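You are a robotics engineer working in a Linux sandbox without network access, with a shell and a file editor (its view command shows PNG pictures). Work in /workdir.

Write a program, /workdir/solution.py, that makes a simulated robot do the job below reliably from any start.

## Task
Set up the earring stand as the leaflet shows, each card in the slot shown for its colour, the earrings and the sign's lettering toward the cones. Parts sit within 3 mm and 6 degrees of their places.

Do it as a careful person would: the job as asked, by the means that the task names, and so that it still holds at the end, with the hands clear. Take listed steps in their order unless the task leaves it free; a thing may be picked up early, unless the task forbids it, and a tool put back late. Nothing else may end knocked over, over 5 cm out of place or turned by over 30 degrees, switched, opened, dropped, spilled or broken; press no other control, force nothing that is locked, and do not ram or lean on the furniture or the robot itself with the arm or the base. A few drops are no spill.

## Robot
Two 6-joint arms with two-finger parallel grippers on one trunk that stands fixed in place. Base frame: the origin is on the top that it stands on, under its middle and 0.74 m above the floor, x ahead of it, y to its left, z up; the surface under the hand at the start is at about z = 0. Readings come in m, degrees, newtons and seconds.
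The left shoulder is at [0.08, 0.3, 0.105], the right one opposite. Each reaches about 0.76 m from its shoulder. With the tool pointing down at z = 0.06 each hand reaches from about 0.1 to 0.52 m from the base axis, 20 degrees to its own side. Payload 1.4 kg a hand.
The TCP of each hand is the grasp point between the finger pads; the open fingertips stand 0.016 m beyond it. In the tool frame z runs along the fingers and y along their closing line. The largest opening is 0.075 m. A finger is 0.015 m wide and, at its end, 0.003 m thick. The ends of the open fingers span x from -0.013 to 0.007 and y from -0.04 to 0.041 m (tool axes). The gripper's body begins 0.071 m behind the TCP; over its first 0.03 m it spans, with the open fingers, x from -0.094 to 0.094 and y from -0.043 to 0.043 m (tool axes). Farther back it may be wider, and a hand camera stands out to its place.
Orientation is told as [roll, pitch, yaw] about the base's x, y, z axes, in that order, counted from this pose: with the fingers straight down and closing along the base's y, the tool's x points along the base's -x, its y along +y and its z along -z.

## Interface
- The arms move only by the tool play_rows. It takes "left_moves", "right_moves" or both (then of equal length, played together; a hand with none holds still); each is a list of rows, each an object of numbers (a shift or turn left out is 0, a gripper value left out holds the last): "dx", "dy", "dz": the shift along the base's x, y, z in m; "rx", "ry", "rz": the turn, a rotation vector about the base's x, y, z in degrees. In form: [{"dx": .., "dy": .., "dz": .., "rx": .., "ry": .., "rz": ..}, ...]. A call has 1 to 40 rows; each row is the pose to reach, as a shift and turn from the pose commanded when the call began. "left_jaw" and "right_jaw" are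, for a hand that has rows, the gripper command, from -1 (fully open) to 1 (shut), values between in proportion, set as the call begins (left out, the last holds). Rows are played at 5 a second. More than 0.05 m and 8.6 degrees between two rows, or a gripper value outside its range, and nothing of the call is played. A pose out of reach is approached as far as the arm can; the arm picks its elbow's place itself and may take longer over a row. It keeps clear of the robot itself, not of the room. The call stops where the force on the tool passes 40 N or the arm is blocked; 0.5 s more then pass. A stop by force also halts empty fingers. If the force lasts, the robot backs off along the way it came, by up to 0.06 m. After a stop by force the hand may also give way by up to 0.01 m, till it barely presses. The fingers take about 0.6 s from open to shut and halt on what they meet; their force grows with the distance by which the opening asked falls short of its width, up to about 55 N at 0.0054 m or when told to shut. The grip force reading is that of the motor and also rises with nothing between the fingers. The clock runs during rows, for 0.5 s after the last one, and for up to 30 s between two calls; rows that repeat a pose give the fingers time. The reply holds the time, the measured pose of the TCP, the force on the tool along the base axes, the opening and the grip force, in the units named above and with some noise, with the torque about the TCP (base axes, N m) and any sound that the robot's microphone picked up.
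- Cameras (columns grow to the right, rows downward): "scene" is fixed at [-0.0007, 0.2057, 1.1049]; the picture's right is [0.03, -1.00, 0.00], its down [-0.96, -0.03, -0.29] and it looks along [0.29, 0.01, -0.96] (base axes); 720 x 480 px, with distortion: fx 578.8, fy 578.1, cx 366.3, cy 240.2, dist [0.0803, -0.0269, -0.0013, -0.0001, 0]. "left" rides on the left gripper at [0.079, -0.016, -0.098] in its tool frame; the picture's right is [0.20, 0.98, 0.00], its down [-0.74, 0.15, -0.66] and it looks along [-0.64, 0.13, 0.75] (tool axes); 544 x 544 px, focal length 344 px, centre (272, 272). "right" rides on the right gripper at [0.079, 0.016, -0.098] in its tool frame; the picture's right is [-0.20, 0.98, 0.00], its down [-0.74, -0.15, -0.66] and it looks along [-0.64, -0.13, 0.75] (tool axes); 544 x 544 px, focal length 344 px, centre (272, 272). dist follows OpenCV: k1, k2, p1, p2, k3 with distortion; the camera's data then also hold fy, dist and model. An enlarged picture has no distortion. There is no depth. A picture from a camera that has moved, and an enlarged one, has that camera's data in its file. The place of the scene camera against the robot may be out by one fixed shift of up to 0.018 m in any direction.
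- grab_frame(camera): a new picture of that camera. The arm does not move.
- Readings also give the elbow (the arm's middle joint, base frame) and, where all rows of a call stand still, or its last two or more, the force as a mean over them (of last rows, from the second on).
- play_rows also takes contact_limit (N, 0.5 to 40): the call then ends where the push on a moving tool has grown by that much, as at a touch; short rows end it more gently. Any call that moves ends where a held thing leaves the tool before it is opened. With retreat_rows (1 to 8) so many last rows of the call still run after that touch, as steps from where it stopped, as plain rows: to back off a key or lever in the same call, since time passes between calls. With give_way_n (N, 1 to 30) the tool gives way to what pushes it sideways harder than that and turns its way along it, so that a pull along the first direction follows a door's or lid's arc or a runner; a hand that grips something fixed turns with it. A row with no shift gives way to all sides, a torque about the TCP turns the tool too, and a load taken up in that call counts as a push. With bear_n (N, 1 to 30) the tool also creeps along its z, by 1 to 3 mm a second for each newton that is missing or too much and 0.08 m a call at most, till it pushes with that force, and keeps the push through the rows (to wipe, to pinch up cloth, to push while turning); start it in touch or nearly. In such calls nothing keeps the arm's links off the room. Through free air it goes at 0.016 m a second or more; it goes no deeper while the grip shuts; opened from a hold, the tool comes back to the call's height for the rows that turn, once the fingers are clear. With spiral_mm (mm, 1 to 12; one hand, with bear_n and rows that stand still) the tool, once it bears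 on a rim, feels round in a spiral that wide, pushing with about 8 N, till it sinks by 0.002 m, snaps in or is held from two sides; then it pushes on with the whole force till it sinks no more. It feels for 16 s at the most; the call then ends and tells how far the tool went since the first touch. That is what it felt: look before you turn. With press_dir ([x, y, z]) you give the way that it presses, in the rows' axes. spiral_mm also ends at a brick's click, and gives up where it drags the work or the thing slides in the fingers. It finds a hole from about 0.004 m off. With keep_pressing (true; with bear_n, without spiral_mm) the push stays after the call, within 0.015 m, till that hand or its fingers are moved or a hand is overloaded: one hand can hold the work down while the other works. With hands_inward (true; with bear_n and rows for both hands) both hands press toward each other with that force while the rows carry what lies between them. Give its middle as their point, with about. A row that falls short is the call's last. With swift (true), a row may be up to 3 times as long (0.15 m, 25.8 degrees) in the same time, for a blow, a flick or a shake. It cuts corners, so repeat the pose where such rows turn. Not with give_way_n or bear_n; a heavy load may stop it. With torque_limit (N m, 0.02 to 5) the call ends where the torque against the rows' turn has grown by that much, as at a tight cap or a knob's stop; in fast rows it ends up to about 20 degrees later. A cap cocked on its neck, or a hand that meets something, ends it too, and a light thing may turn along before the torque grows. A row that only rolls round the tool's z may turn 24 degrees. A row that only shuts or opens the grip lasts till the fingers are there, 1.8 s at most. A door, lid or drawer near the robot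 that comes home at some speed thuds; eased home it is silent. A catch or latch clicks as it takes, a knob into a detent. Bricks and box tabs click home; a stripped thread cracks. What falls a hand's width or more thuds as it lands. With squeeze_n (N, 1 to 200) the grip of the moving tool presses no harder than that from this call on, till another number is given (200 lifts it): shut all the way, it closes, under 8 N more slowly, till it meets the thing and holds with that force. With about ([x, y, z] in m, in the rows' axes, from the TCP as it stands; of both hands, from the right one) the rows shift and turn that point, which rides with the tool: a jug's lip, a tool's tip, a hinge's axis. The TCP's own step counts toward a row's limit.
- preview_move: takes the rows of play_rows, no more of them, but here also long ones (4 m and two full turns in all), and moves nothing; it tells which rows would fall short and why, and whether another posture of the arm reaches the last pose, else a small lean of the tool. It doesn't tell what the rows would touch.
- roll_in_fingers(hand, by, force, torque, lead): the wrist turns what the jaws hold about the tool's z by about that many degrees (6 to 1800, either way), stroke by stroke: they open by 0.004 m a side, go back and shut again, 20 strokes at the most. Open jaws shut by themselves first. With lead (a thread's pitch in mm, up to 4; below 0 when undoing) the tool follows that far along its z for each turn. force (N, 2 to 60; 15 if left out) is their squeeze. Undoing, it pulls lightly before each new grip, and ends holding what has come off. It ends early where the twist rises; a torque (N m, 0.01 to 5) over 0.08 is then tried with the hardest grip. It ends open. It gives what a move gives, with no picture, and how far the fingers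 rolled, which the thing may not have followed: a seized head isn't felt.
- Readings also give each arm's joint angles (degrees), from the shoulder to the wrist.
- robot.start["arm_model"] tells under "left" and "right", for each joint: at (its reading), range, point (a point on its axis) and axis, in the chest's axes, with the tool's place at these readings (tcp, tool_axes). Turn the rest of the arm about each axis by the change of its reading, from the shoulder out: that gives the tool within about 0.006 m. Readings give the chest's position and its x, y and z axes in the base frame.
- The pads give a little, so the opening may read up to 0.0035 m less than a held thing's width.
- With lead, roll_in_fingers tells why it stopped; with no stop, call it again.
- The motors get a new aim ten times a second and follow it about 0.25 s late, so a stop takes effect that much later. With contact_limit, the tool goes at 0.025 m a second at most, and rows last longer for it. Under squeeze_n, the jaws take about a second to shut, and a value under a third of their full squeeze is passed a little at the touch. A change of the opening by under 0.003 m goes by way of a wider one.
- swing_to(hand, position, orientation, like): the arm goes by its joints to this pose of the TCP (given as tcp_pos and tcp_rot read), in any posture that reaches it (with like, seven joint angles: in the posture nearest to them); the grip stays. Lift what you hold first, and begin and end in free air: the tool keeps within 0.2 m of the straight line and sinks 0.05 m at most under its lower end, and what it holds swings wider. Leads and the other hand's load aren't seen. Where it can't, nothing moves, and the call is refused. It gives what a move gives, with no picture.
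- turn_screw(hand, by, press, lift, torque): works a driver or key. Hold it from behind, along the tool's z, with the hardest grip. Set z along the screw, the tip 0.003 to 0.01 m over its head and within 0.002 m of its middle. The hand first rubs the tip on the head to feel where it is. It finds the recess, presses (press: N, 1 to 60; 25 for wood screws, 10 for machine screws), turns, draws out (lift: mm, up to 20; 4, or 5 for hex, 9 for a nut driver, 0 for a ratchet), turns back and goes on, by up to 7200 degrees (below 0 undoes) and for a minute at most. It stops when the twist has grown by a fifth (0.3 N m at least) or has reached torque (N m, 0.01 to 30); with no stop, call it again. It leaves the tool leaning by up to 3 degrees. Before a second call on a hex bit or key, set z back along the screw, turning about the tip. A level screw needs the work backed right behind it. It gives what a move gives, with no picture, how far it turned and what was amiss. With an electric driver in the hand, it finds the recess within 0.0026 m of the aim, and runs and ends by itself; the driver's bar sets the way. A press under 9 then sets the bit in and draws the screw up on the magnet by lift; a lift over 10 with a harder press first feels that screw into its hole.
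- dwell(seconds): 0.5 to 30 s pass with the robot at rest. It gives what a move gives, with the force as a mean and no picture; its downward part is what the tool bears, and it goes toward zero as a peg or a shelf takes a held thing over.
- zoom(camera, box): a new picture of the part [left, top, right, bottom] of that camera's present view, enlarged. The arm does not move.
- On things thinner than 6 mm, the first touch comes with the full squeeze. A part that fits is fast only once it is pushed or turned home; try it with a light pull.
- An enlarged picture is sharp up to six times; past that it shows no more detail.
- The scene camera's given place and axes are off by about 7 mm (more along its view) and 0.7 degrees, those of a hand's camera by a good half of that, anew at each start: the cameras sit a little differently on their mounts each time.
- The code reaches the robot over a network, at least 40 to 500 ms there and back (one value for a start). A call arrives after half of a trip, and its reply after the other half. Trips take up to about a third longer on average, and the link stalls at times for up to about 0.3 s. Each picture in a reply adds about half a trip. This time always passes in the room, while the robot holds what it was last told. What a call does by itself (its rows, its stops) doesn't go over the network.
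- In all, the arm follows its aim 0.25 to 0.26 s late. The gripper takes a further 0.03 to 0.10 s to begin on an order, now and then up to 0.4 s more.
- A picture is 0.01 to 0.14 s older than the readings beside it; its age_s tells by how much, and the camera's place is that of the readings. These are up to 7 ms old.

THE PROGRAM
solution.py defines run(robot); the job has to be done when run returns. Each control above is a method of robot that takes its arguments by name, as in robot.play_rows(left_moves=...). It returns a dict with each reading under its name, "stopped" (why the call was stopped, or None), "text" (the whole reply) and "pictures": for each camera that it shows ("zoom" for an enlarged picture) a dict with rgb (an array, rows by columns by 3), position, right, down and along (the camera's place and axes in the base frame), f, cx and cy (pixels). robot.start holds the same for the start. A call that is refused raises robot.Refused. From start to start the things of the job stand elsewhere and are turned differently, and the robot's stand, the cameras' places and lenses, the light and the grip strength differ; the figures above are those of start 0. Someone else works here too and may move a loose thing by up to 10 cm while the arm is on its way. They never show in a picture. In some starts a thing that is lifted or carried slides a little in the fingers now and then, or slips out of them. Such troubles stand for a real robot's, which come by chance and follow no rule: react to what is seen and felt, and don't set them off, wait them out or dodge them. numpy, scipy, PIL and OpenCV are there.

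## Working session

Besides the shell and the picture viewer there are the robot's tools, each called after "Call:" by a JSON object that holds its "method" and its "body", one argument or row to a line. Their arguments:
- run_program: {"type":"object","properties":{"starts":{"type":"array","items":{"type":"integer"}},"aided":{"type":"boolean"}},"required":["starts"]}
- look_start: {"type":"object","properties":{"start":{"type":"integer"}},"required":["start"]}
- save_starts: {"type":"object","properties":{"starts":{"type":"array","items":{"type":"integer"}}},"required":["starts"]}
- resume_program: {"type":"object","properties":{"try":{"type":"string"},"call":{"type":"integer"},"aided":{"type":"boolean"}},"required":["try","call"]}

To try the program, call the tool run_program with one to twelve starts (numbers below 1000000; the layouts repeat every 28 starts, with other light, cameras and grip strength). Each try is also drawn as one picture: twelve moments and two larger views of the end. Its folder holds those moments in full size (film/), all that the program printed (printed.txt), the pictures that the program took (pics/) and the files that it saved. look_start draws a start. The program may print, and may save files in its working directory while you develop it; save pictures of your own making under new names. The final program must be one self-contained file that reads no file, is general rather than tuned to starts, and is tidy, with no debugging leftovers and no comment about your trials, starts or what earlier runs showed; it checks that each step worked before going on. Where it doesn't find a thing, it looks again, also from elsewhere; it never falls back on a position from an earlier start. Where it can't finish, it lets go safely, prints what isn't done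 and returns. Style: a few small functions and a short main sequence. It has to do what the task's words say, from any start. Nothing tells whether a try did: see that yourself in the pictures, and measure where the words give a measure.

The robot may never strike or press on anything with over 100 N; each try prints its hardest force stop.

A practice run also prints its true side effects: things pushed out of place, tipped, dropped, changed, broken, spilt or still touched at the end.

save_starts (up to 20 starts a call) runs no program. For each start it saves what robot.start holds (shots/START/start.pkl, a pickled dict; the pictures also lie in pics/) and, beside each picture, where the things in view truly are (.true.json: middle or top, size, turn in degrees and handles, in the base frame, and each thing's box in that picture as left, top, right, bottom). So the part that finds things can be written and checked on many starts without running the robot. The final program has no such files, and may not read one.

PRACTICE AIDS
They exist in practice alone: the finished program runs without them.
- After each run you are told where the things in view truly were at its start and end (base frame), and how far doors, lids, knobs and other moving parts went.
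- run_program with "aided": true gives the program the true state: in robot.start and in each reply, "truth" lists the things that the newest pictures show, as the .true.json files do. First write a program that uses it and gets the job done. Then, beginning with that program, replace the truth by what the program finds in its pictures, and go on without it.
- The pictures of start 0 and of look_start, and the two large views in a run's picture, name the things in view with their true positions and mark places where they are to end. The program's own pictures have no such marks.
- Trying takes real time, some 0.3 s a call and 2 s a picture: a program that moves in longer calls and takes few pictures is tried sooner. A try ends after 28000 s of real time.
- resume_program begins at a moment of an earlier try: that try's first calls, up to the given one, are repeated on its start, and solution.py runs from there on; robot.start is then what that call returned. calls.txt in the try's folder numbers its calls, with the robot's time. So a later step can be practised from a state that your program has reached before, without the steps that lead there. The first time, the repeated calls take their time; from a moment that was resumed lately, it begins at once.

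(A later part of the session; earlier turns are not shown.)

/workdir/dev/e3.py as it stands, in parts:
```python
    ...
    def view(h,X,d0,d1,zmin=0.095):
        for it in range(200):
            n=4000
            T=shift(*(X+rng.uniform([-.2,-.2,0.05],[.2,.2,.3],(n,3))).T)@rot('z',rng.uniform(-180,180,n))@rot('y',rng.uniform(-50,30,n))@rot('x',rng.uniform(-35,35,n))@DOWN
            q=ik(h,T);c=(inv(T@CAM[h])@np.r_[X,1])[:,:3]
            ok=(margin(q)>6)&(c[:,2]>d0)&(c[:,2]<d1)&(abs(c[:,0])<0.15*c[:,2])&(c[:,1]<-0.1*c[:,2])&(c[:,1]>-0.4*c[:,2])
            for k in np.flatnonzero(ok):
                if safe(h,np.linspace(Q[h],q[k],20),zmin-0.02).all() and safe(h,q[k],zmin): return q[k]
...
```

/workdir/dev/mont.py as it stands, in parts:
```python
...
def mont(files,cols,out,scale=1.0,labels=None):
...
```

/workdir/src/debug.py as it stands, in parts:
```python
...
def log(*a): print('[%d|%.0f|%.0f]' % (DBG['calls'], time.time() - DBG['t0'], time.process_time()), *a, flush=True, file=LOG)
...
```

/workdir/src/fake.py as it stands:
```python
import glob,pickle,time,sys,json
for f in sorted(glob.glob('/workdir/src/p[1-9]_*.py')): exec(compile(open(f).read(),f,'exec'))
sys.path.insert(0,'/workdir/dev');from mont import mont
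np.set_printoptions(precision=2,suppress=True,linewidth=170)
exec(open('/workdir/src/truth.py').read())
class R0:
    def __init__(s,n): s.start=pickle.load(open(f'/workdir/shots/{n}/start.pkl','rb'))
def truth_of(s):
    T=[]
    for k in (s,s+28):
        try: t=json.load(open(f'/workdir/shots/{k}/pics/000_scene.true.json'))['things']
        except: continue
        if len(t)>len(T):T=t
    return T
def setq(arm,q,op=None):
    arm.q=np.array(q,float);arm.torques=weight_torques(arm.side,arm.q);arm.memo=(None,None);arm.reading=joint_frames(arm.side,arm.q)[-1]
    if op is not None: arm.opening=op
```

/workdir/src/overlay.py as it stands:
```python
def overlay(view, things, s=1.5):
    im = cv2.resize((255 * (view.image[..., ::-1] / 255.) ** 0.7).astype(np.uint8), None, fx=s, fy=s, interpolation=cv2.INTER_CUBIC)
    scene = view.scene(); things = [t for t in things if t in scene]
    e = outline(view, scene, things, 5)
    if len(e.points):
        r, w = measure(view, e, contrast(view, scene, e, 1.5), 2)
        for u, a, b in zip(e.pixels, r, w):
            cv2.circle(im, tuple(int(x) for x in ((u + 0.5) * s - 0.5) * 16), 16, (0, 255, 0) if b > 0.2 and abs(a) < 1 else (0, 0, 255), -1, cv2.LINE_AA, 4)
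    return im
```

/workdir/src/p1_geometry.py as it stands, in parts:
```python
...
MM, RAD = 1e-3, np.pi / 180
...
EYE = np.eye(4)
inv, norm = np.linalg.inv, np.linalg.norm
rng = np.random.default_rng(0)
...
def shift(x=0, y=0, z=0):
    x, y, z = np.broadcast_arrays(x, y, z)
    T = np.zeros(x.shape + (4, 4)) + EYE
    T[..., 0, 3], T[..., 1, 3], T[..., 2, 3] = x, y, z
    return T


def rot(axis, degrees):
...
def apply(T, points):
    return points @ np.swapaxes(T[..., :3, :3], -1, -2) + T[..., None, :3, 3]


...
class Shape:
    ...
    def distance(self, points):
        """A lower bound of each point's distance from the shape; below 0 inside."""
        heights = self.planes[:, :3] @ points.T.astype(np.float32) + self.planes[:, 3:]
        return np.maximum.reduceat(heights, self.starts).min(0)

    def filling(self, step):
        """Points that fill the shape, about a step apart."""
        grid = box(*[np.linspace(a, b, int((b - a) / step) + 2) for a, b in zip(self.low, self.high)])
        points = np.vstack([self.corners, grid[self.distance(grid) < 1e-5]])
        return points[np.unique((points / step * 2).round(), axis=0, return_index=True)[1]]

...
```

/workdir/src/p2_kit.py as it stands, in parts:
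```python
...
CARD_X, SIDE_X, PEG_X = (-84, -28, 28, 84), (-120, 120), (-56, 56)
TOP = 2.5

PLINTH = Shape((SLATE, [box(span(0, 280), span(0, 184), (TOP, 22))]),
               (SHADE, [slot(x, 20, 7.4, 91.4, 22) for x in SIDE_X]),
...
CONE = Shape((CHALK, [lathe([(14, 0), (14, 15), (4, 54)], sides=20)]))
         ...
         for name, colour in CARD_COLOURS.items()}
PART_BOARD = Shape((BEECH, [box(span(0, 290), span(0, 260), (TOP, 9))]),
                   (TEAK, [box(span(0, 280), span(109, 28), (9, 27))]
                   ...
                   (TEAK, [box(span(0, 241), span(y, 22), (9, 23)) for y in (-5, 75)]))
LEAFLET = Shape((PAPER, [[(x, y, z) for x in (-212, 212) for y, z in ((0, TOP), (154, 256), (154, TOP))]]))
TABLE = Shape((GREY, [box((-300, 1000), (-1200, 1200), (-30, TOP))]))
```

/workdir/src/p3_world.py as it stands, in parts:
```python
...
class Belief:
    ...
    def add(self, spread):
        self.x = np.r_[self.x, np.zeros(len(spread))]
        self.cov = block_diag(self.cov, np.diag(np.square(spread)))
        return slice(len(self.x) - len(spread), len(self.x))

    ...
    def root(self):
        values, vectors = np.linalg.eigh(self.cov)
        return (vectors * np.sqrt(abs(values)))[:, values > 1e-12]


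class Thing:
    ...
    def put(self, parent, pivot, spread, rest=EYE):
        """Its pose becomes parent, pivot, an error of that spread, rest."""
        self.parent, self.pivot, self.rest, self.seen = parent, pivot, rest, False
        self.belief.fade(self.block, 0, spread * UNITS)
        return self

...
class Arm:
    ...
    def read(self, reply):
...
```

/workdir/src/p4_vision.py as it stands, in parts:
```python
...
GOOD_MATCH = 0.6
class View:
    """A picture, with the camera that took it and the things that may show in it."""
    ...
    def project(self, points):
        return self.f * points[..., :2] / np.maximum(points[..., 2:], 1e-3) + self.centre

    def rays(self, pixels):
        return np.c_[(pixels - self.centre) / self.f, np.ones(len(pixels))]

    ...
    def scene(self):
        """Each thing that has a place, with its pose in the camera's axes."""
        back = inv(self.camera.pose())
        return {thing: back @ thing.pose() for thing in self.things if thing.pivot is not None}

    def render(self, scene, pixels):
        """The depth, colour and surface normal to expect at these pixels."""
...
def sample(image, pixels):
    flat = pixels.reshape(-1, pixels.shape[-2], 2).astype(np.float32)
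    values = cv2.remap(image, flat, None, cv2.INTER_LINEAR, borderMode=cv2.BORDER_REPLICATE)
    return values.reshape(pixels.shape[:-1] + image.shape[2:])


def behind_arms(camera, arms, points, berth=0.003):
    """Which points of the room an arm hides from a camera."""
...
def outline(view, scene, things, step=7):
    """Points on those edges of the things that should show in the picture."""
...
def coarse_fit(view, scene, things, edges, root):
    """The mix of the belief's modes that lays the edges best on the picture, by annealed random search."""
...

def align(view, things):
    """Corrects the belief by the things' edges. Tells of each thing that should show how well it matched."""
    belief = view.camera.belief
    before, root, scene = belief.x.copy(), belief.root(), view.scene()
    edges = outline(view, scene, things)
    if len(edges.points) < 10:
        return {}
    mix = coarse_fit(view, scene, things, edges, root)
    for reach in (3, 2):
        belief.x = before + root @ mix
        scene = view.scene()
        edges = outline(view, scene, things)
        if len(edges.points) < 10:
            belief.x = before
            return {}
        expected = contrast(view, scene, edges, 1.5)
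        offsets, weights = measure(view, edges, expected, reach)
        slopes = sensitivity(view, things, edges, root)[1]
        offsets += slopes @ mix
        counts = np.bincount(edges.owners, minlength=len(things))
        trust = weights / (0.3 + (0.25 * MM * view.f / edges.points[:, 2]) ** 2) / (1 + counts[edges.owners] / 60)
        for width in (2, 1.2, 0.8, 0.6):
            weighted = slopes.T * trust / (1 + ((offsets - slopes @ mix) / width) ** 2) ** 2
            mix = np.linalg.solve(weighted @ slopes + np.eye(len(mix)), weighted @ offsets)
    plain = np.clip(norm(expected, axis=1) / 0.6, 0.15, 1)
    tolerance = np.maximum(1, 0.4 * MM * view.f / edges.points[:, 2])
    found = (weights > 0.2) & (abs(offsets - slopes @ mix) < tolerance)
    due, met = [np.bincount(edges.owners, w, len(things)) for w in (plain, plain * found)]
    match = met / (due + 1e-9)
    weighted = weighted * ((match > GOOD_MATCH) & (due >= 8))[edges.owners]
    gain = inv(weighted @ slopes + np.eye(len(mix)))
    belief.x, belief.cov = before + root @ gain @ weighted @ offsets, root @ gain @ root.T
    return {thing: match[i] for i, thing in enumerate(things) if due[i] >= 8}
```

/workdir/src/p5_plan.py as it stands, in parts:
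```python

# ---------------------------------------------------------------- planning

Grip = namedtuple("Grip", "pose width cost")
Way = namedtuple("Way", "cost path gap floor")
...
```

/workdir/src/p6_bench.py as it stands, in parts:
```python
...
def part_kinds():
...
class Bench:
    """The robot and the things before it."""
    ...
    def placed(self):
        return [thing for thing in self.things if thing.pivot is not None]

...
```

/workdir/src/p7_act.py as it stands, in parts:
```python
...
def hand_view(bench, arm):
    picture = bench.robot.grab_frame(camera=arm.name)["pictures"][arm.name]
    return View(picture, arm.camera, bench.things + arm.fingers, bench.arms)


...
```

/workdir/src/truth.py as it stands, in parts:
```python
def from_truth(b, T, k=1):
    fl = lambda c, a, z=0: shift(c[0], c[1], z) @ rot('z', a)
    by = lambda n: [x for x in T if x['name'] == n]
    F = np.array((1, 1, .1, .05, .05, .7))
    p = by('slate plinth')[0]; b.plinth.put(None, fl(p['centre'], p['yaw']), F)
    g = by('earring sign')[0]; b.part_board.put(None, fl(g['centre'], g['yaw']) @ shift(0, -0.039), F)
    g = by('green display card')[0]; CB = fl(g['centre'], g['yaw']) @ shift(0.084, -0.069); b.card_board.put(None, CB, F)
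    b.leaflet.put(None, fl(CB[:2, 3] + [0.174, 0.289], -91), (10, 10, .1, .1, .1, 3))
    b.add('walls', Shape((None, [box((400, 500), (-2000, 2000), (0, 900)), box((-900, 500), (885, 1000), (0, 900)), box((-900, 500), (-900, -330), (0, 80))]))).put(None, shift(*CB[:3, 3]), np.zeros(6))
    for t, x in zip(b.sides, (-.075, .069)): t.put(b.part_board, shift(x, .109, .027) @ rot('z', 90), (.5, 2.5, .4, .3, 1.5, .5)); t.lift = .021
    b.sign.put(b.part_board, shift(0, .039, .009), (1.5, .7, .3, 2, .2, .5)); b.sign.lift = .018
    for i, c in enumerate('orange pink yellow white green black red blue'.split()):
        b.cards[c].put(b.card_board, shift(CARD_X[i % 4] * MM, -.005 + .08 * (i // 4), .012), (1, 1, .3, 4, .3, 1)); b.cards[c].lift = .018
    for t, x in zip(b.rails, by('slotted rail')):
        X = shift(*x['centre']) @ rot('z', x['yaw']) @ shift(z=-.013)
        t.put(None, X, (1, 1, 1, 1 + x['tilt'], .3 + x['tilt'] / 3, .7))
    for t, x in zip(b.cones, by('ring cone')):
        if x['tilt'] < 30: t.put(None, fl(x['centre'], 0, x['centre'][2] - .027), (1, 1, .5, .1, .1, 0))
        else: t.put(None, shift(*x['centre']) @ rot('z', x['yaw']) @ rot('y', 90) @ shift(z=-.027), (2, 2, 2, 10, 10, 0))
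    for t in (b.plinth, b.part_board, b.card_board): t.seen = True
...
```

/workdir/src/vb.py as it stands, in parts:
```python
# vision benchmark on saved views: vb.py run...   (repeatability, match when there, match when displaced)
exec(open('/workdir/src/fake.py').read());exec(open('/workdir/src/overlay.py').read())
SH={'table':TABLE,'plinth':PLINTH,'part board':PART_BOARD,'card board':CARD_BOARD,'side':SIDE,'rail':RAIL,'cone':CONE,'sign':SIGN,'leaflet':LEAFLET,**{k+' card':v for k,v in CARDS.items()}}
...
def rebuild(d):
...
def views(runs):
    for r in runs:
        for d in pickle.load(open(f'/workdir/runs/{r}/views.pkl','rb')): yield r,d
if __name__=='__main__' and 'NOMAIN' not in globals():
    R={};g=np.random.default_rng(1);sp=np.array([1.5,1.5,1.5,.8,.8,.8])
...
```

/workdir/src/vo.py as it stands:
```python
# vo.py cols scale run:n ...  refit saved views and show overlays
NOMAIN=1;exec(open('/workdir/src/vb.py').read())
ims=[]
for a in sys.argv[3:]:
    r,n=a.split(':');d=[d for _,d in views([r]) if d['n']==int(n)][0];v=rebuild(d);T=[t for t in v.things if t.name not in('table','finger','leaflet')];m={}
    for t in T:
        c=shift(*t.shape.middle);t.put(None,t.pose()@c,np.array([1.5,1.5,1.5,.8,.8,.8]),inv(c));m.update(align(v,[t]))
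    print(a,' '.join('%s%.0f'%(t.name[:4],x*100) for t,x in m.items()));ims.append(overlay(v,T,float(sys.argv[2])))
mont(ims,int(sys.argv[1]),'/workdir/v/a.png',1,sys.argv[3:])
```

View /workdir/v/a.png

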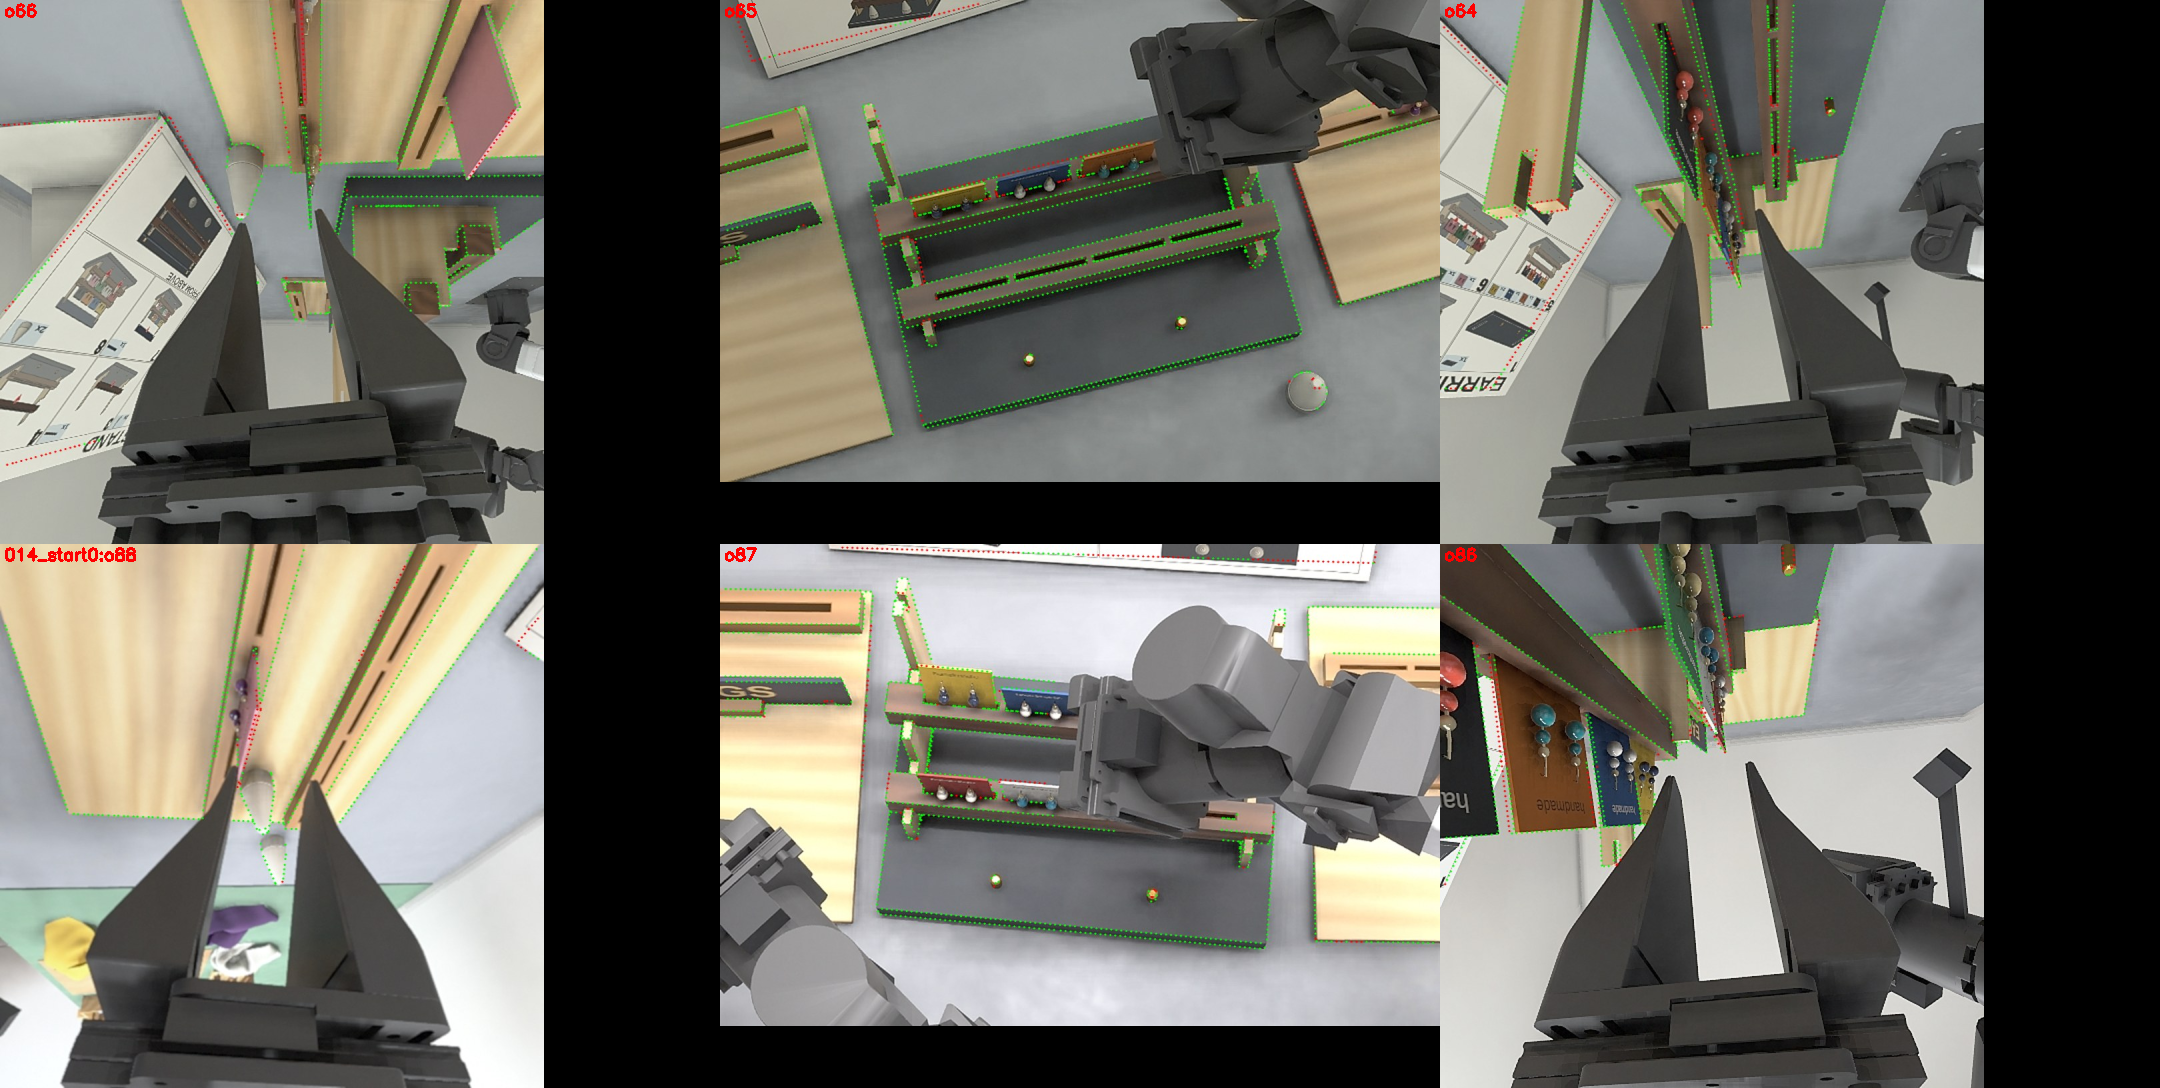

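```bash
cd /workdir/src
python - <<'E'
s=open('p4_vision.py').read()
s=s.replace('''def align(view, things):
    """Corrects the belief by the things' edges. Tells of each thing that should show how well it matched."""
''','''def align(view, things, search=True):
    """Corrects the belief by the things' edges. Tells of each thing that should show how well it matched."""
''').replace("    mix = coarse_fit(view, scene, things, edges, root)\n","    mix = coarse_fit(view, scene, things, edges, root) if search else np.zeros(root.shape[1])\n")
a=s.index('\n\n# ---------------------------------------------------------------- planning') if 'planning' in s else len(s)
s=s[:a]+'''

def likeness(logs, colour):
    """How near log colours are to a thing's colour, 0 at best; shade counts little."""
    off = logs - np.log(np.add(colour, 15))
    light = off.mean(-1)
    return -np.hypot(3 * norm(off - light[..., None], axis=-1), np.maximum(light, -0.6 * light))


def backdrop(view):
    """For every other pixel: the log colours seen and expected, in the same light, and the place that it shows."""
    seen = np.log(cv2.GaussianBlur(view.image, (0, 0), 0.8)[::2, ::2] + 15)
    pixels = np.indices(seen.shape[:2]).reshape(2, -1)[::-1].T * 2.0
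    depth, colour, _ = view.render(view.scene(), pixels)
    places = apply(view.camera.pose(), view.rays(pixels) * depth.clip(0, 9)[:, None])
    blind = np.isnan(colour[:, 0]) | behind_arms(view.camera, view.arms, places, 0)
    seen, expected = seen.reshape(-1, 3), np.log(colour + 15)
    near = ~blind & (abs(places[:, :2] - [0.3, 0.1]) < [0.3, 0.5]).all(1)
    seen -= np.median((seen - expected)[near], axis=0) if near.any() else 0
    expected[blind] = seen[blind]
    return seen, expected, places


def rim(shape, berth):
    """Points on a shape's outer edges, the normals of their faces, and points that far inside and outside."""
    a, b, first, second = np.moveaxis(shape.edges, 1, 0)
    run = np.cumsum(norm(b - a, axis=1) * norm(first - second, axis=1).clip(0.6, None))
    k = np.searchsorted(run, np.linspace(0, run[-1], 400, endpoint=False))
    points, normals = a[k] + (np.arange(400)[:, None] * 0.618 % 1) * (b - a)[k], np.array([first[k], second[k]])
    out = berth * normals.sum(0) / (1 + (normals[0] * normals[1]).sum(1, keepdims=True))
    k = np.flatnonzero((shape.distance(points + out / 9) > berth / 10) & (shape.distance(points + 2 * normals[0] * berth) > berth))
    k = k[::len(k) // 100 + 1]
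    return points[k], normals[:, k], np.array([points - out, points + out])[:, k]


def hunt(view, thing, rests, headings=(-180, 180), count=6):
    """Poses, resting in one of these ways, at which the picture has an unexpected patch of the thing's colour and shape."""
    seen, expected, places = backdrop(view)
    usual = likeness(expected, thing.shape.colour)
    share = np.clip((likeness(seen, thing.shape.colour) - usual) / (0.15 - usual), 0, 0.7).astype(np.float32)
    eye, back = view.camera.pose()[:3, 3], inv(view.camera.pose())
    odds = share ** 2 * (places[:, 2] < 0.04) * (norm(places - [0.2, 0.1, 0], axis=1) < 0.8)
    if not odds.any():
        return []
    sizes = np.sort(thing.shape.high - thing.shape.low)
    lows = np.array([apply(rest, thing.shape.corners - thing.shape.middle)[:, 2].min() for rest in rests])
    k, ways = rng.choice(len(odds), 12000, p=odds / odds.sum()), rng.integers(len(rests), size=12000)
    heights = np.where(places[k, 2] < 0.004, 0, places[k, 2]) - lows[ways]
    middles = places[k] + (eye - places[k]) * ((heights - places[k, 2]) / (eye[2] - places[k, 2]))[:, None]
    trials = np.c_[middles, rng.uniform(*headings, len(k)), ways]
    image = np.pad(share.reshape((view.size[1] + 1) // 2, -1), 1)

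    def poses(trials):
        return shift(*trials[:, :3].T) @ rot("z", trials[:, 3]) @ np.array(rests)[trials[:, 4].astype(int)] @ shift(*-thing.shape.middle)

    for berth in sizes[1] * np.array([0.2, 0.15, 0.12, 0.1]) / (1 + sizes[1] / 0.3):
        points, normals, pairs = rim(thing.shape, berth)
        T = (back @ poses(trials)).astype(np.float32)
        eyes = -np.einsum("nji,nj->ni", T[:, :3, :3], T[:, :3, 3])
        shows = np.not_equal(*[eyes @ normal.T > (points * normal).sum(1) for normal in normals])
        inner, outer = [sample(image, view.project(apply(T, side.astype(np.float32))) / 2 + 1) for side in pairs]
        scores = (shows * (np.tanh(4 * (inner - outer)) + 0.5 * inner)).sum(1) / (shows.sum(1) + 1)
        best, trials = [], trials[np.argsort(-scores)]
        while len(trials) and len(best) < 4 * count:
            best.append(trials[0])
            apart = norm(trials[:, :2] - trials[0, :2], axis=1) / sizes[1] + abs((trials[:, 3] - trials[0, 3] + 180) % 360 - 180) * thing.turning
            trials = trials[(apart > 0.5) | (trials[:, 4] != trials[0, 4])]
        trials = np.repeat(best, 100, axis=0)
        noise = rng.normal(size=(len(trials), 4)) * rng.random((len(trials), 1)) * (np.arange(len(trials)) % 100 > 0)[:, None]
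        trials[:, [0, 1, 3]] += noise[:, :3] * berth * [1.5, 1.5, 3 / sizes[2] / RAD]
        trials[:, :2] += poses(trials)[:, :2, (thing.shape.high - thing.shape.low).argmax()] * noise[:, 3:] * sizes[2] / 8
    return poses(np.array(best[:count]))


def best_fit(view, thing, poses, spread):
    """The pose near one of these that matches the picture best, and how well. The belief stays as it was."""
    belief, middle = thing.belief, shift(*thing.shape.middle)
    kept, fits = (belief.x.copy(), belief.cov.copy(), thing.parent, thing.pivot, thing.rest), [(None, 0)]
    for pose in poses:
        belief.x, belief.cov = kept[0].copy(), 0 * kept[1]
        pivot = shift(*(pose @ middle)[:3, 3])
        match = align(view, [thing.put(None, pivot, np.array(spread), inv(pivot) @ pose)]).get(thing, 0)
        fits.append((thing.pose(), match))
    belief.x, belief.cov, thing.parent, thing.pivot, thing.rest = kept
    return max(fits, key=lambda fit: fit[1])
'''
s=s.replace("* thing.turning","/ 60")
open('p4_vision.py','w').write(s)
E
cat > td.py <<'E'
# detection test on the start pictures: td.py first last
exec(open('/workdir/src/fake.py').read());exec(open('/workdir/src/overlay.py').read())
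def undist(p):
    K=np.array([[p['f'],0,p['cx']-.5],[0,p.get('fy',p['f']),p['cy']-.5],[0,0,1]]);K2=K.copy();K2[1,1]=K[0,0]
    q=dict(p);q['rgb']=cv2.undistort(p['rgb'],K,np.array(p.get('dist',[0]*5),float),None,K2);return q
KINDS=part_kinds();part_kinds=lambda:KINDS
def find(b,v,t,rests,spread,**k):
    t0=time.time();P=hunt(v,t,rests,**k);t1=time.time();pose,m=best_fit(v,t,P,spread)
    if m>.6:
        c=shift(*(pose@shift(*t.shape.middle))[:3,3]);t.put(None,c,np.array((60,60,*spread[2:5],15)),inv(c)@pose);align(v,[t],False)
    return m
ims=[]
for s in map(int,sys.argv[1:]):
    t0=time.time();R=R0(s);b=Bench(R);v=View(undist(R.start['pictures']['scene']),b.camera,b.things,b.arms);out=[]
    for t,k in ((b.part_board,dict(headings=(-130,-50))),(b.card_board,dict(headings=(-130,-50))),(b.plinth,{}),(b.leaflet,dict(headings=(-130,-50)))):
        out.append(find(b,v,t,[shift(z=0)],(8,8,.1,.05,.05,3),**k))
    if b.part_board.pivot is not None:
        for t, x in zip(b.sides, (-.075, .069)): t.put(b.part_board, shift(x, .109, .027) @ rot('z', 90), (.5, 2.5, .4, .3, 1.5, .5))
        b.sign.put(b.part_board, shift(0, .039, .009), (1.5, .7, .3, 2, .2, .5))
    if b.card_board.pivot is not None:
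        for i, c in enumerate('orange pink yellow white green black red blue'.split()): b.cards[c].put(b.card_board, shift(CARD_X[i % 4] * MM, -.005 + .08 * (i // 4), .012), (1, 1, .3, 4, .3, 1))
    for t in b.rails: out.append(find(b,v,t,[EYE],(5,5,3,1.5,1.5,2),headings=(-90,90)))
    for t in b.cones: out.append(find(b,v,t,[EYE,rot('x',104)],(4,4,2,3,3,8)))
    print(s,'%.0fs'%(time.time()-t0),(np.array(out)*100).astype(int),flush=True);ims.append(overlay(v,[t for t in b.placed() if t is not b.table and len(t.shape.edges)],.85))
mont(ims,3,'/workdir/v/a.png',1,sys.argv[1:])
E
export OMP_NUM_THREADS=1; python td.py 0 1 2 3 11 14 23 7 16
```

```text
0 13s [74 86 99 62 99  0  0  0]
1 11s [64 84 85 24 98 52  0  0]
2 10s [76 82 99 32 35 35  0  0]
3 9s [74 90 98 27 96 30  0  0]
11 9s [93 67 49 10 94 93  0  0]
14 10s [41 48 70 42 96 58  0  0]
23 13s [57 62 78 30 41 41  0  0]
7 15s [82 81 96 51 99 11  0  0]
16 16s [71 50 72 35 60 66  0  0]
```

View /workdir/v/a.png

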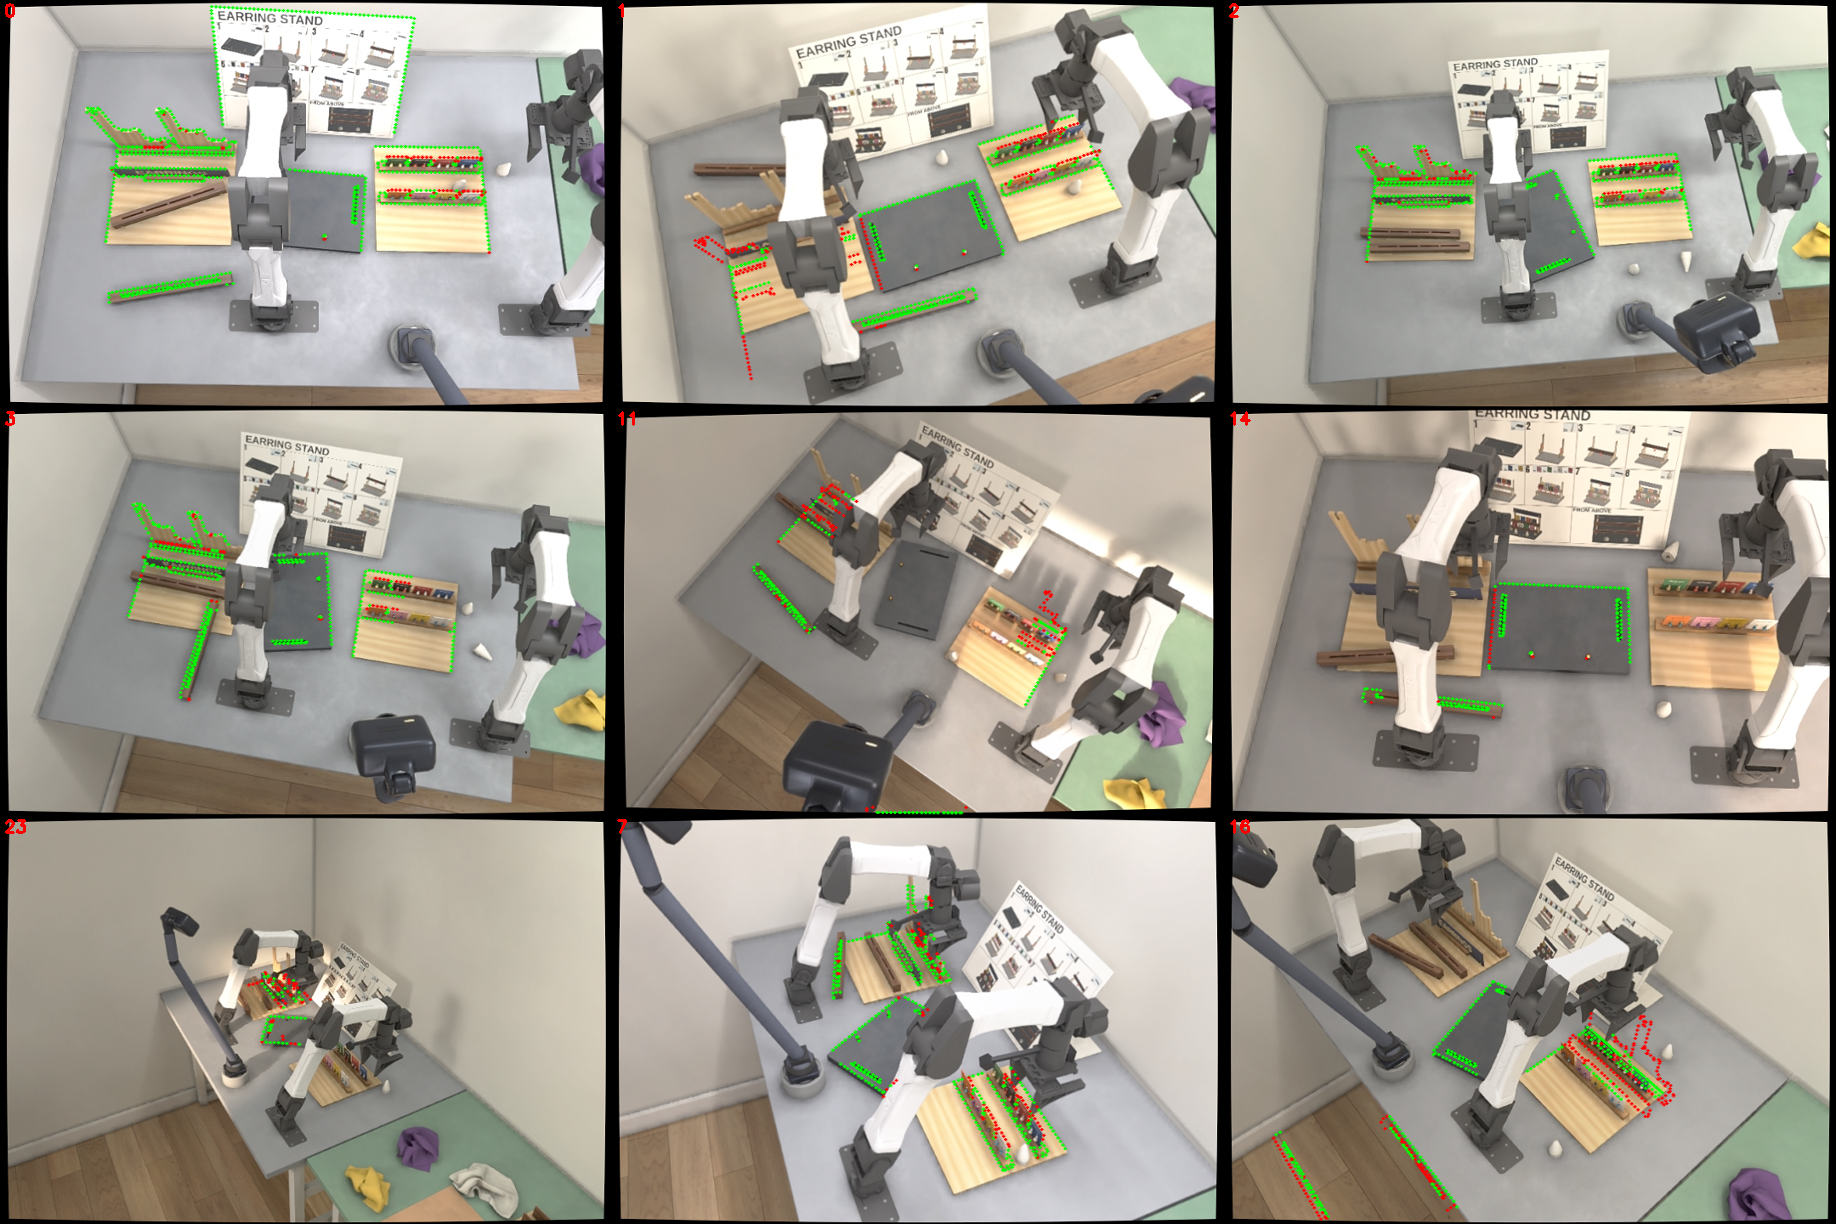

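```bash
cd /workdir/src; python - <<'E'
s=open('p4_vision.py').read()
a=s.index('def hunt(');
s=s[:a]+'''def hunt(view, thing, count=6):
    """Resting poses at which the picture has an unexpected patch of the thing's colour and shape."""
    shape, rests, (seen, expected, places) = thing.shape, np.array(thing.rests), backdrop(view)
    usual = likeness(expected, shape.colour)
    share = np.clip((likeness(seen, shape.colour) - usual) / (0.15 - usual), 0, 0.7).astype(np.float32)
    eye, back, sizes = view.camera.pose()[:3, 3], inv(view.camera.pose()), shape.high - shape.low
    k = np.flatnonzero((share > 0.15) & (places[:, 2] < 0.04))
    if not len(k):
        return []
    k, ways = rng.choice(k, 20000, p=share[k] ** 2 / np.sum(share[k] ** 2)), rng.integers(len(rests), size=20000)
    rests = rests @ shift(*shape.middle)
    heights = np.where(places[k, 2] < 0.004, 0, places[k, 2]) + rests[ways, 2, 3]
    rests[:, :3, 3] = 0
    middles = places[k] + (eye - places[k]) * ((heights - places[k, 2]) / (eye[2] - places[k, 2]))[:, None]
    trials = np.c_[middles, rng.uniform(*thing.headings, len(k)), ways][in_reach(middles)]
    image = np.pad(share.reshape((view.size[1] + 1) // 2, -1), 1)

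    def centred(trials):
        return shift(*trials[:, :3].T) @ rot("z", trials[:, 3]) @ rests[trials[:, 4].astype(int)]

    for berth in np.median(sizes) * np.array([0.2, 0.15, 0.12, 0.1]) / (1 + np.median(sizes) / 0.3):
        if not len(trials):
            return []
        points, normals, pairs = rim(shape, berth)
        poses = centred(trials)
        T = (back @ poses @ shift(*-shape.middle)).astype(np.float32)
        eyes = -np.einsum("nji,nj->ni", T[:, :3, :3], T[:, :3, 3])
        shows = np.not_equal(*[eyes @ normal.T > (points * normal).sum(1) for normal in normals])
        inner, outer = [sample(image, view.project(apply(T, side.astype(np.float32))) / 2 + 1) for side in pairs]
        order = np.argsort(-(shows * (np.tanh(4 * (inner - outer)) + 0.5 * inner)).sum(1) / (shows.sum(1) + 1))
        ends, best = apply(poses, np.diag(sizes / 2)[[sizes.argmax()]])[:, 0], []
        while len(order) and len(best) < 4 * count:
            best.append(trials[order[0]])
            apart = abs(apply(inv(poses[order[0]]), ends[order]) - np.diag(sizes / 2)[sizes.argmax()]) / (sizes + 0.01)
            order = order[apart.max(1) > 0.25]
        trials = np.repeat(best, 100, axis=0)
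        noise = rng.normal(size=(len(trials), 4)) * rng.random((len(trials), 1)) * (np.arange(len(trials)) % 100 > 0)[:, None]
        trials[:, [0, 1, 3]] += noise[:, :3] * berth * [1.5, 1.5, 3 / sizes.max() / RAD]
        trials[:, :2] += centred(trials)[:, :2, sizes.argmax()] * noise[:, 3:] * sizes.max() / 8
    return centred(np.array(best[:count])) @ shift(*-shape.middle)


def in_reach(points):
    return (abs(points[..., :2] - [0.35, 0.1]) < [0.35, 0.75]).all(-1)


def lay(thing, pose, spread):
    """Puts a thing at a pose in the room, with doubt about its middle."""
    pivot = shift(*apply(pose, thing.shape.middle[None])[0])
    return thing.put(None, pivot, np.array(spread), inv(pivot) @ pose)


def shown(view, thing):
    """The share of a thing that is in the picture and not behind an arm."""
    points = apply(thing.pose(), thing.shape.filling(np.max(thing.shape.high - thing.shape.low) / 12))
    local = apply(inv(view.camera.pose()), points)
    inside = view.inside(view.project(local)) & (local[:, 2] > 0.02)
    return np.mean(inside & ~behind_arms(view.camera, view.arms, points, 0))


def best_fit(view, thing, poses, spread):
    """The pose near one of these that matches the picture best, and how well. The belief stays as it was."""
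    belief = thing.belief
    kept, fits = (belief.x.copy(), belief.cov.copy(), thing.parent, thing.pivot, thing.rest), [(None, 0)]
    for pose in poses:
        belief.x, belief.cov = kept[0].copy(), 0 * kept[1]
        match = align(view, [lay(thing, pose, spread)]).get(thing, 0)
        fits.append((thing.pose(), match * min(1, 0.4 + 0.7 * shown(view, thing))))
    belief.x, belief.cov, thing.parent, thing.pivot, thing.rest = kept
    return max(fits, key=lambda fit: fit[1])
'''
s=s.replace('''    edges = outline(view, scene, things)
    if len(edges.points) < 10:
        return {}
    mix =''','''    edges, step = outline(view, scene, things), 7
    if len(edges.points) < 60:
        edges, step = outline(view, scene, things, 3), 3
    if len(edges.points) < 10:
        return {}
    mix =''').replace('''        edges = outline(view, scene, things)
        if len(edges.points) < 10:
            belief.x''','''        edges = outline(view, scene, things, step)
        if len(edges.points) < 10:
            belief.x''').replace("(1 + counts[edges.owners] / 60)","(7 / step + counts[edges.owners] / 60)")
s=s.replace('''    weighted = weighted * ((match > GOOD_MATCH) & (due >= 8))[edges.owners]
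''','''    enough = due + counts / 2 >= 10
    weighted = weighted * ((match > GOOD_MATCH) & enough)[edges.owners]
''').replace("if due[i] >= 8}","if enough[i]}")
open('p4_vision.py','w').write(s)
s=open('p2_kit.py').read()
s=s.replace("(TOP, 22)","(FOOT, 22)").replace("(TOP, 9)","(FOOT, 9)").replace("((0, TOP), (154, 256), (154, TOP))","((0, FOOT), (154, 256), (154, FOOT))").replace("TOP = 2.5","TOP, FOOT = 2.5, 2.7")
open('p2_kit.py','w').write(s)
s=open('td.py').read()
a=s.index('def find(')
s=s[:a]+'''def find(b,v,t,rests,spread,headings=(-180,180)):
    t.rests,t.headings=rests,headings;pose,m=best_fit(v,t,hunt(v,t),spread)
    if m>.6: lay(t,pose,(60,60,*spread[2:5],15));align(v,[t],False)
    return m
ims=[]
for s in sys.argv[1:]:
    t0=time.time();R=R0(int(s.split('t')[-1]));b=Bench(R);out=[]
    if '_' in s:
        NOMAIN=1;exec(open('vb.py').read());d=[d for _,d in views([s]) if d['n']==1][0];w=rebuild(d)
        v=View(dict(rgb=w.image,f=w.f,cx=w.centre[0]+.5,cy=w.centre[1]+.5),b.camera,b.things,w.arms)
    else: v=View(undist(R.start['pictures']['scene']),b.camera,b.things,b.arms)
    for t,k in ((b.card_board,dict(headings=(-130,-50))),(b.part_board,dict(headings=(-130,-50))),(b.plinth,{}),(b.leaflet,dict(headings=(-130,-50)))):
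        out.append(find(b,v,t,[EYE],(8,8,.05,.02,.02,3),**k))
    if b.part_board.pivot is not None:
        for t, x in zip(b.sides, (-.075, .069)): t.put(b.part_board, shift(x, .109, .027) @ rot('z', 90), (.5, 2.5, .4, .3, 1.5, .5))
        b.sign.put(b.part_board, shift(0, .039, .009), (1.5, .7, .3, 2, .2, .5))
    if b.card_board.pivot is not None:
        for i, c in enumerate('orange pink yellow white green black red blue'.split()): b.cards[c].put(b.card_board, shift(CARD_X[i % 4] * MM, -.005 + .08 * (i // 4), .012), (1, 1, .3, 4, .3, 1))
    for t in b.rails: out.append(find(b,v,t,[EYE],(5,5,3,1.5,1.5,2),headings=(-90,90)))
    for t in b.cones: out.append(find(b,v,t,[EYE,shift(z=.017)@rot('x',104)],(4,4,2,3,3,8)))
    print(s,'%.0fs'%(time.time()-t0),(np.array(out)*100).astype(int),flush=True);ims.append(overlay(v,[t for t in b.placed() if t is not b.table and len(t.shape.edges)],.85))
mont(ims,3,'/workdir/v/a.png',1,sys.argv[1:])
'''
open('td.py','w').write(s)
E
sed -i "s/if __name__=='__main__' and 'NOMAIN'/if 'NOMAIN'/" vb.py
export OMP_NUM_THREADS=1; python td.py 014_start0 014_start1 014_start2 014_start9 014_start21 3 11 7 16
```

```text
014_start0 17s [62 78 99 80 99 84 52 50]
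014_start1 19s [83 73 88 70 99 97 74  0]
014_start2 15s [84 68 98 99 92 86 36 76]
014_start9 19s [87 70 89 90 90 81 46 68]
014_start21 20s [81 77 95 99 99 79 66 79]
3 17s [88 74 92 34 95 99 52 74]
11 17s [60 49 50 11 96 64 30 39]
7 15s [80 80 78 36 99 99 84  0]
16 15s [93 82 74 34 97 91 51 52]
```

View /workdir/v/a.png

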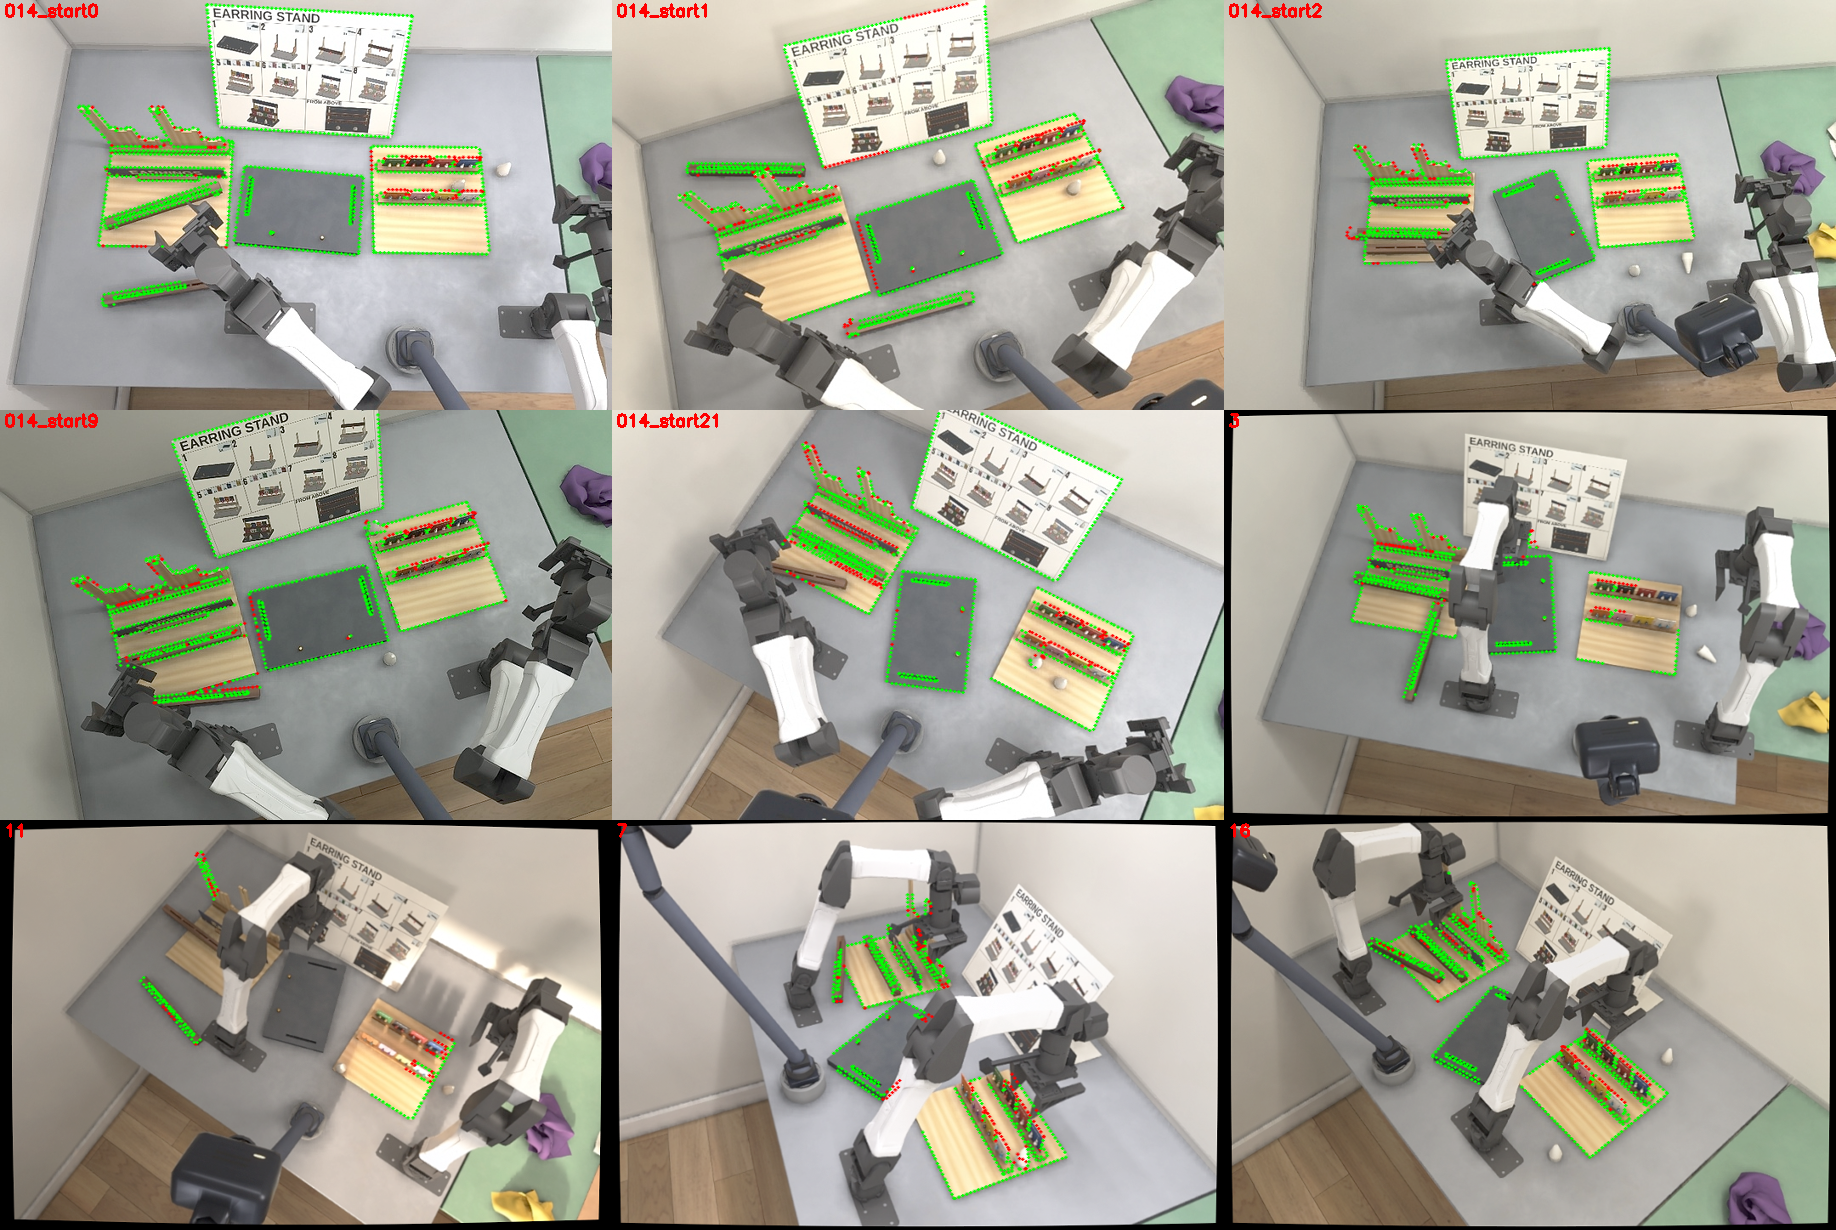

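```bash
cd /workdir/src; export OMP_NUM_THREADS=1; cat > /tmp/sh.py <<'E'
NOMAIN=1;exec(open('/workdir/src/vb.py').read())
ims=[]
for r,n in (('014_start0',1),('014_start2',1),('014_start9',1),('014_start21',1),('014_start1',6),('014_start0',9)):
    d=[d for _,d in views([r]) if d['n']==n][0];v=rebuild(d);C=[t for t in v.things if t.name=='cone'];v.things=[t for t in v.things if t.name!='cone']
    seen,expected,places=backdrop(v);usual=likeness(expected,CONE.colour);share=np.clip((likeness(seen,CONE.colour)-usual)/(.15-usual),0,.7)
    S=cv2.resize((share.reshape(v.size[1]//2,-1)*360).astype(np.uint8),None,fx=2,fy=2)
    for t in C:
        p=apply(inv(d['T'])@t.pose(),CONE.middle[None])[0];u=v.project(p);w=int(.07*v.f/p[2])
        if not v.inside(u): continue
        for im in (v.image[...,::-1].astype(np.uint8),cv2.cvtColor(S,cv2.COLOR_GRAY2BGR)): ims.append(cv2.resize(cv2.getRectSubPix(np.ascontiguousarray(im),(2*w,2*w),tuple(u)),(200,200),interpolation=cv2.INTER_CUBIC))
        k=int(u[1]//2)*(v.size[0]//2)+int(u[0]//2);print(r,np.exp(seen[k])-15,np.exp(expected[k])-15)
mont(ims,8,'/workdir/v/a.png')
E
python /tmp/sh.py
```

```text
014_start0 [185.54 163.13 151.56] [235. 195. 135.]
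014_start0 [216.5  195.2  185.14] [145. 150. 160.]
014_start2 [228.62 225.38 221.9 ] [145. 150. 160.]
014_start2 [171.39 165.61 159.36] [145. 150. 160.]
014_start9 [190.77 188.14 177.26] [145. 150. 160.]
014_start9 [211.06 204.46 191.04] [145. 150. 160.]
014_start21 [186.21 174.06 160.12] [235. 195. 135.]
014_start21 [191.04 178.89 162.35] [235. 195. 135.]
014_start1 [197.04 189.1  173.43] [235. 195. 135.]
014_start0 [203.02 172.16 151.22] [235. 195. 135.]
014_start0 [216.92 188.48 169.44] [145. 150. 160.]
```

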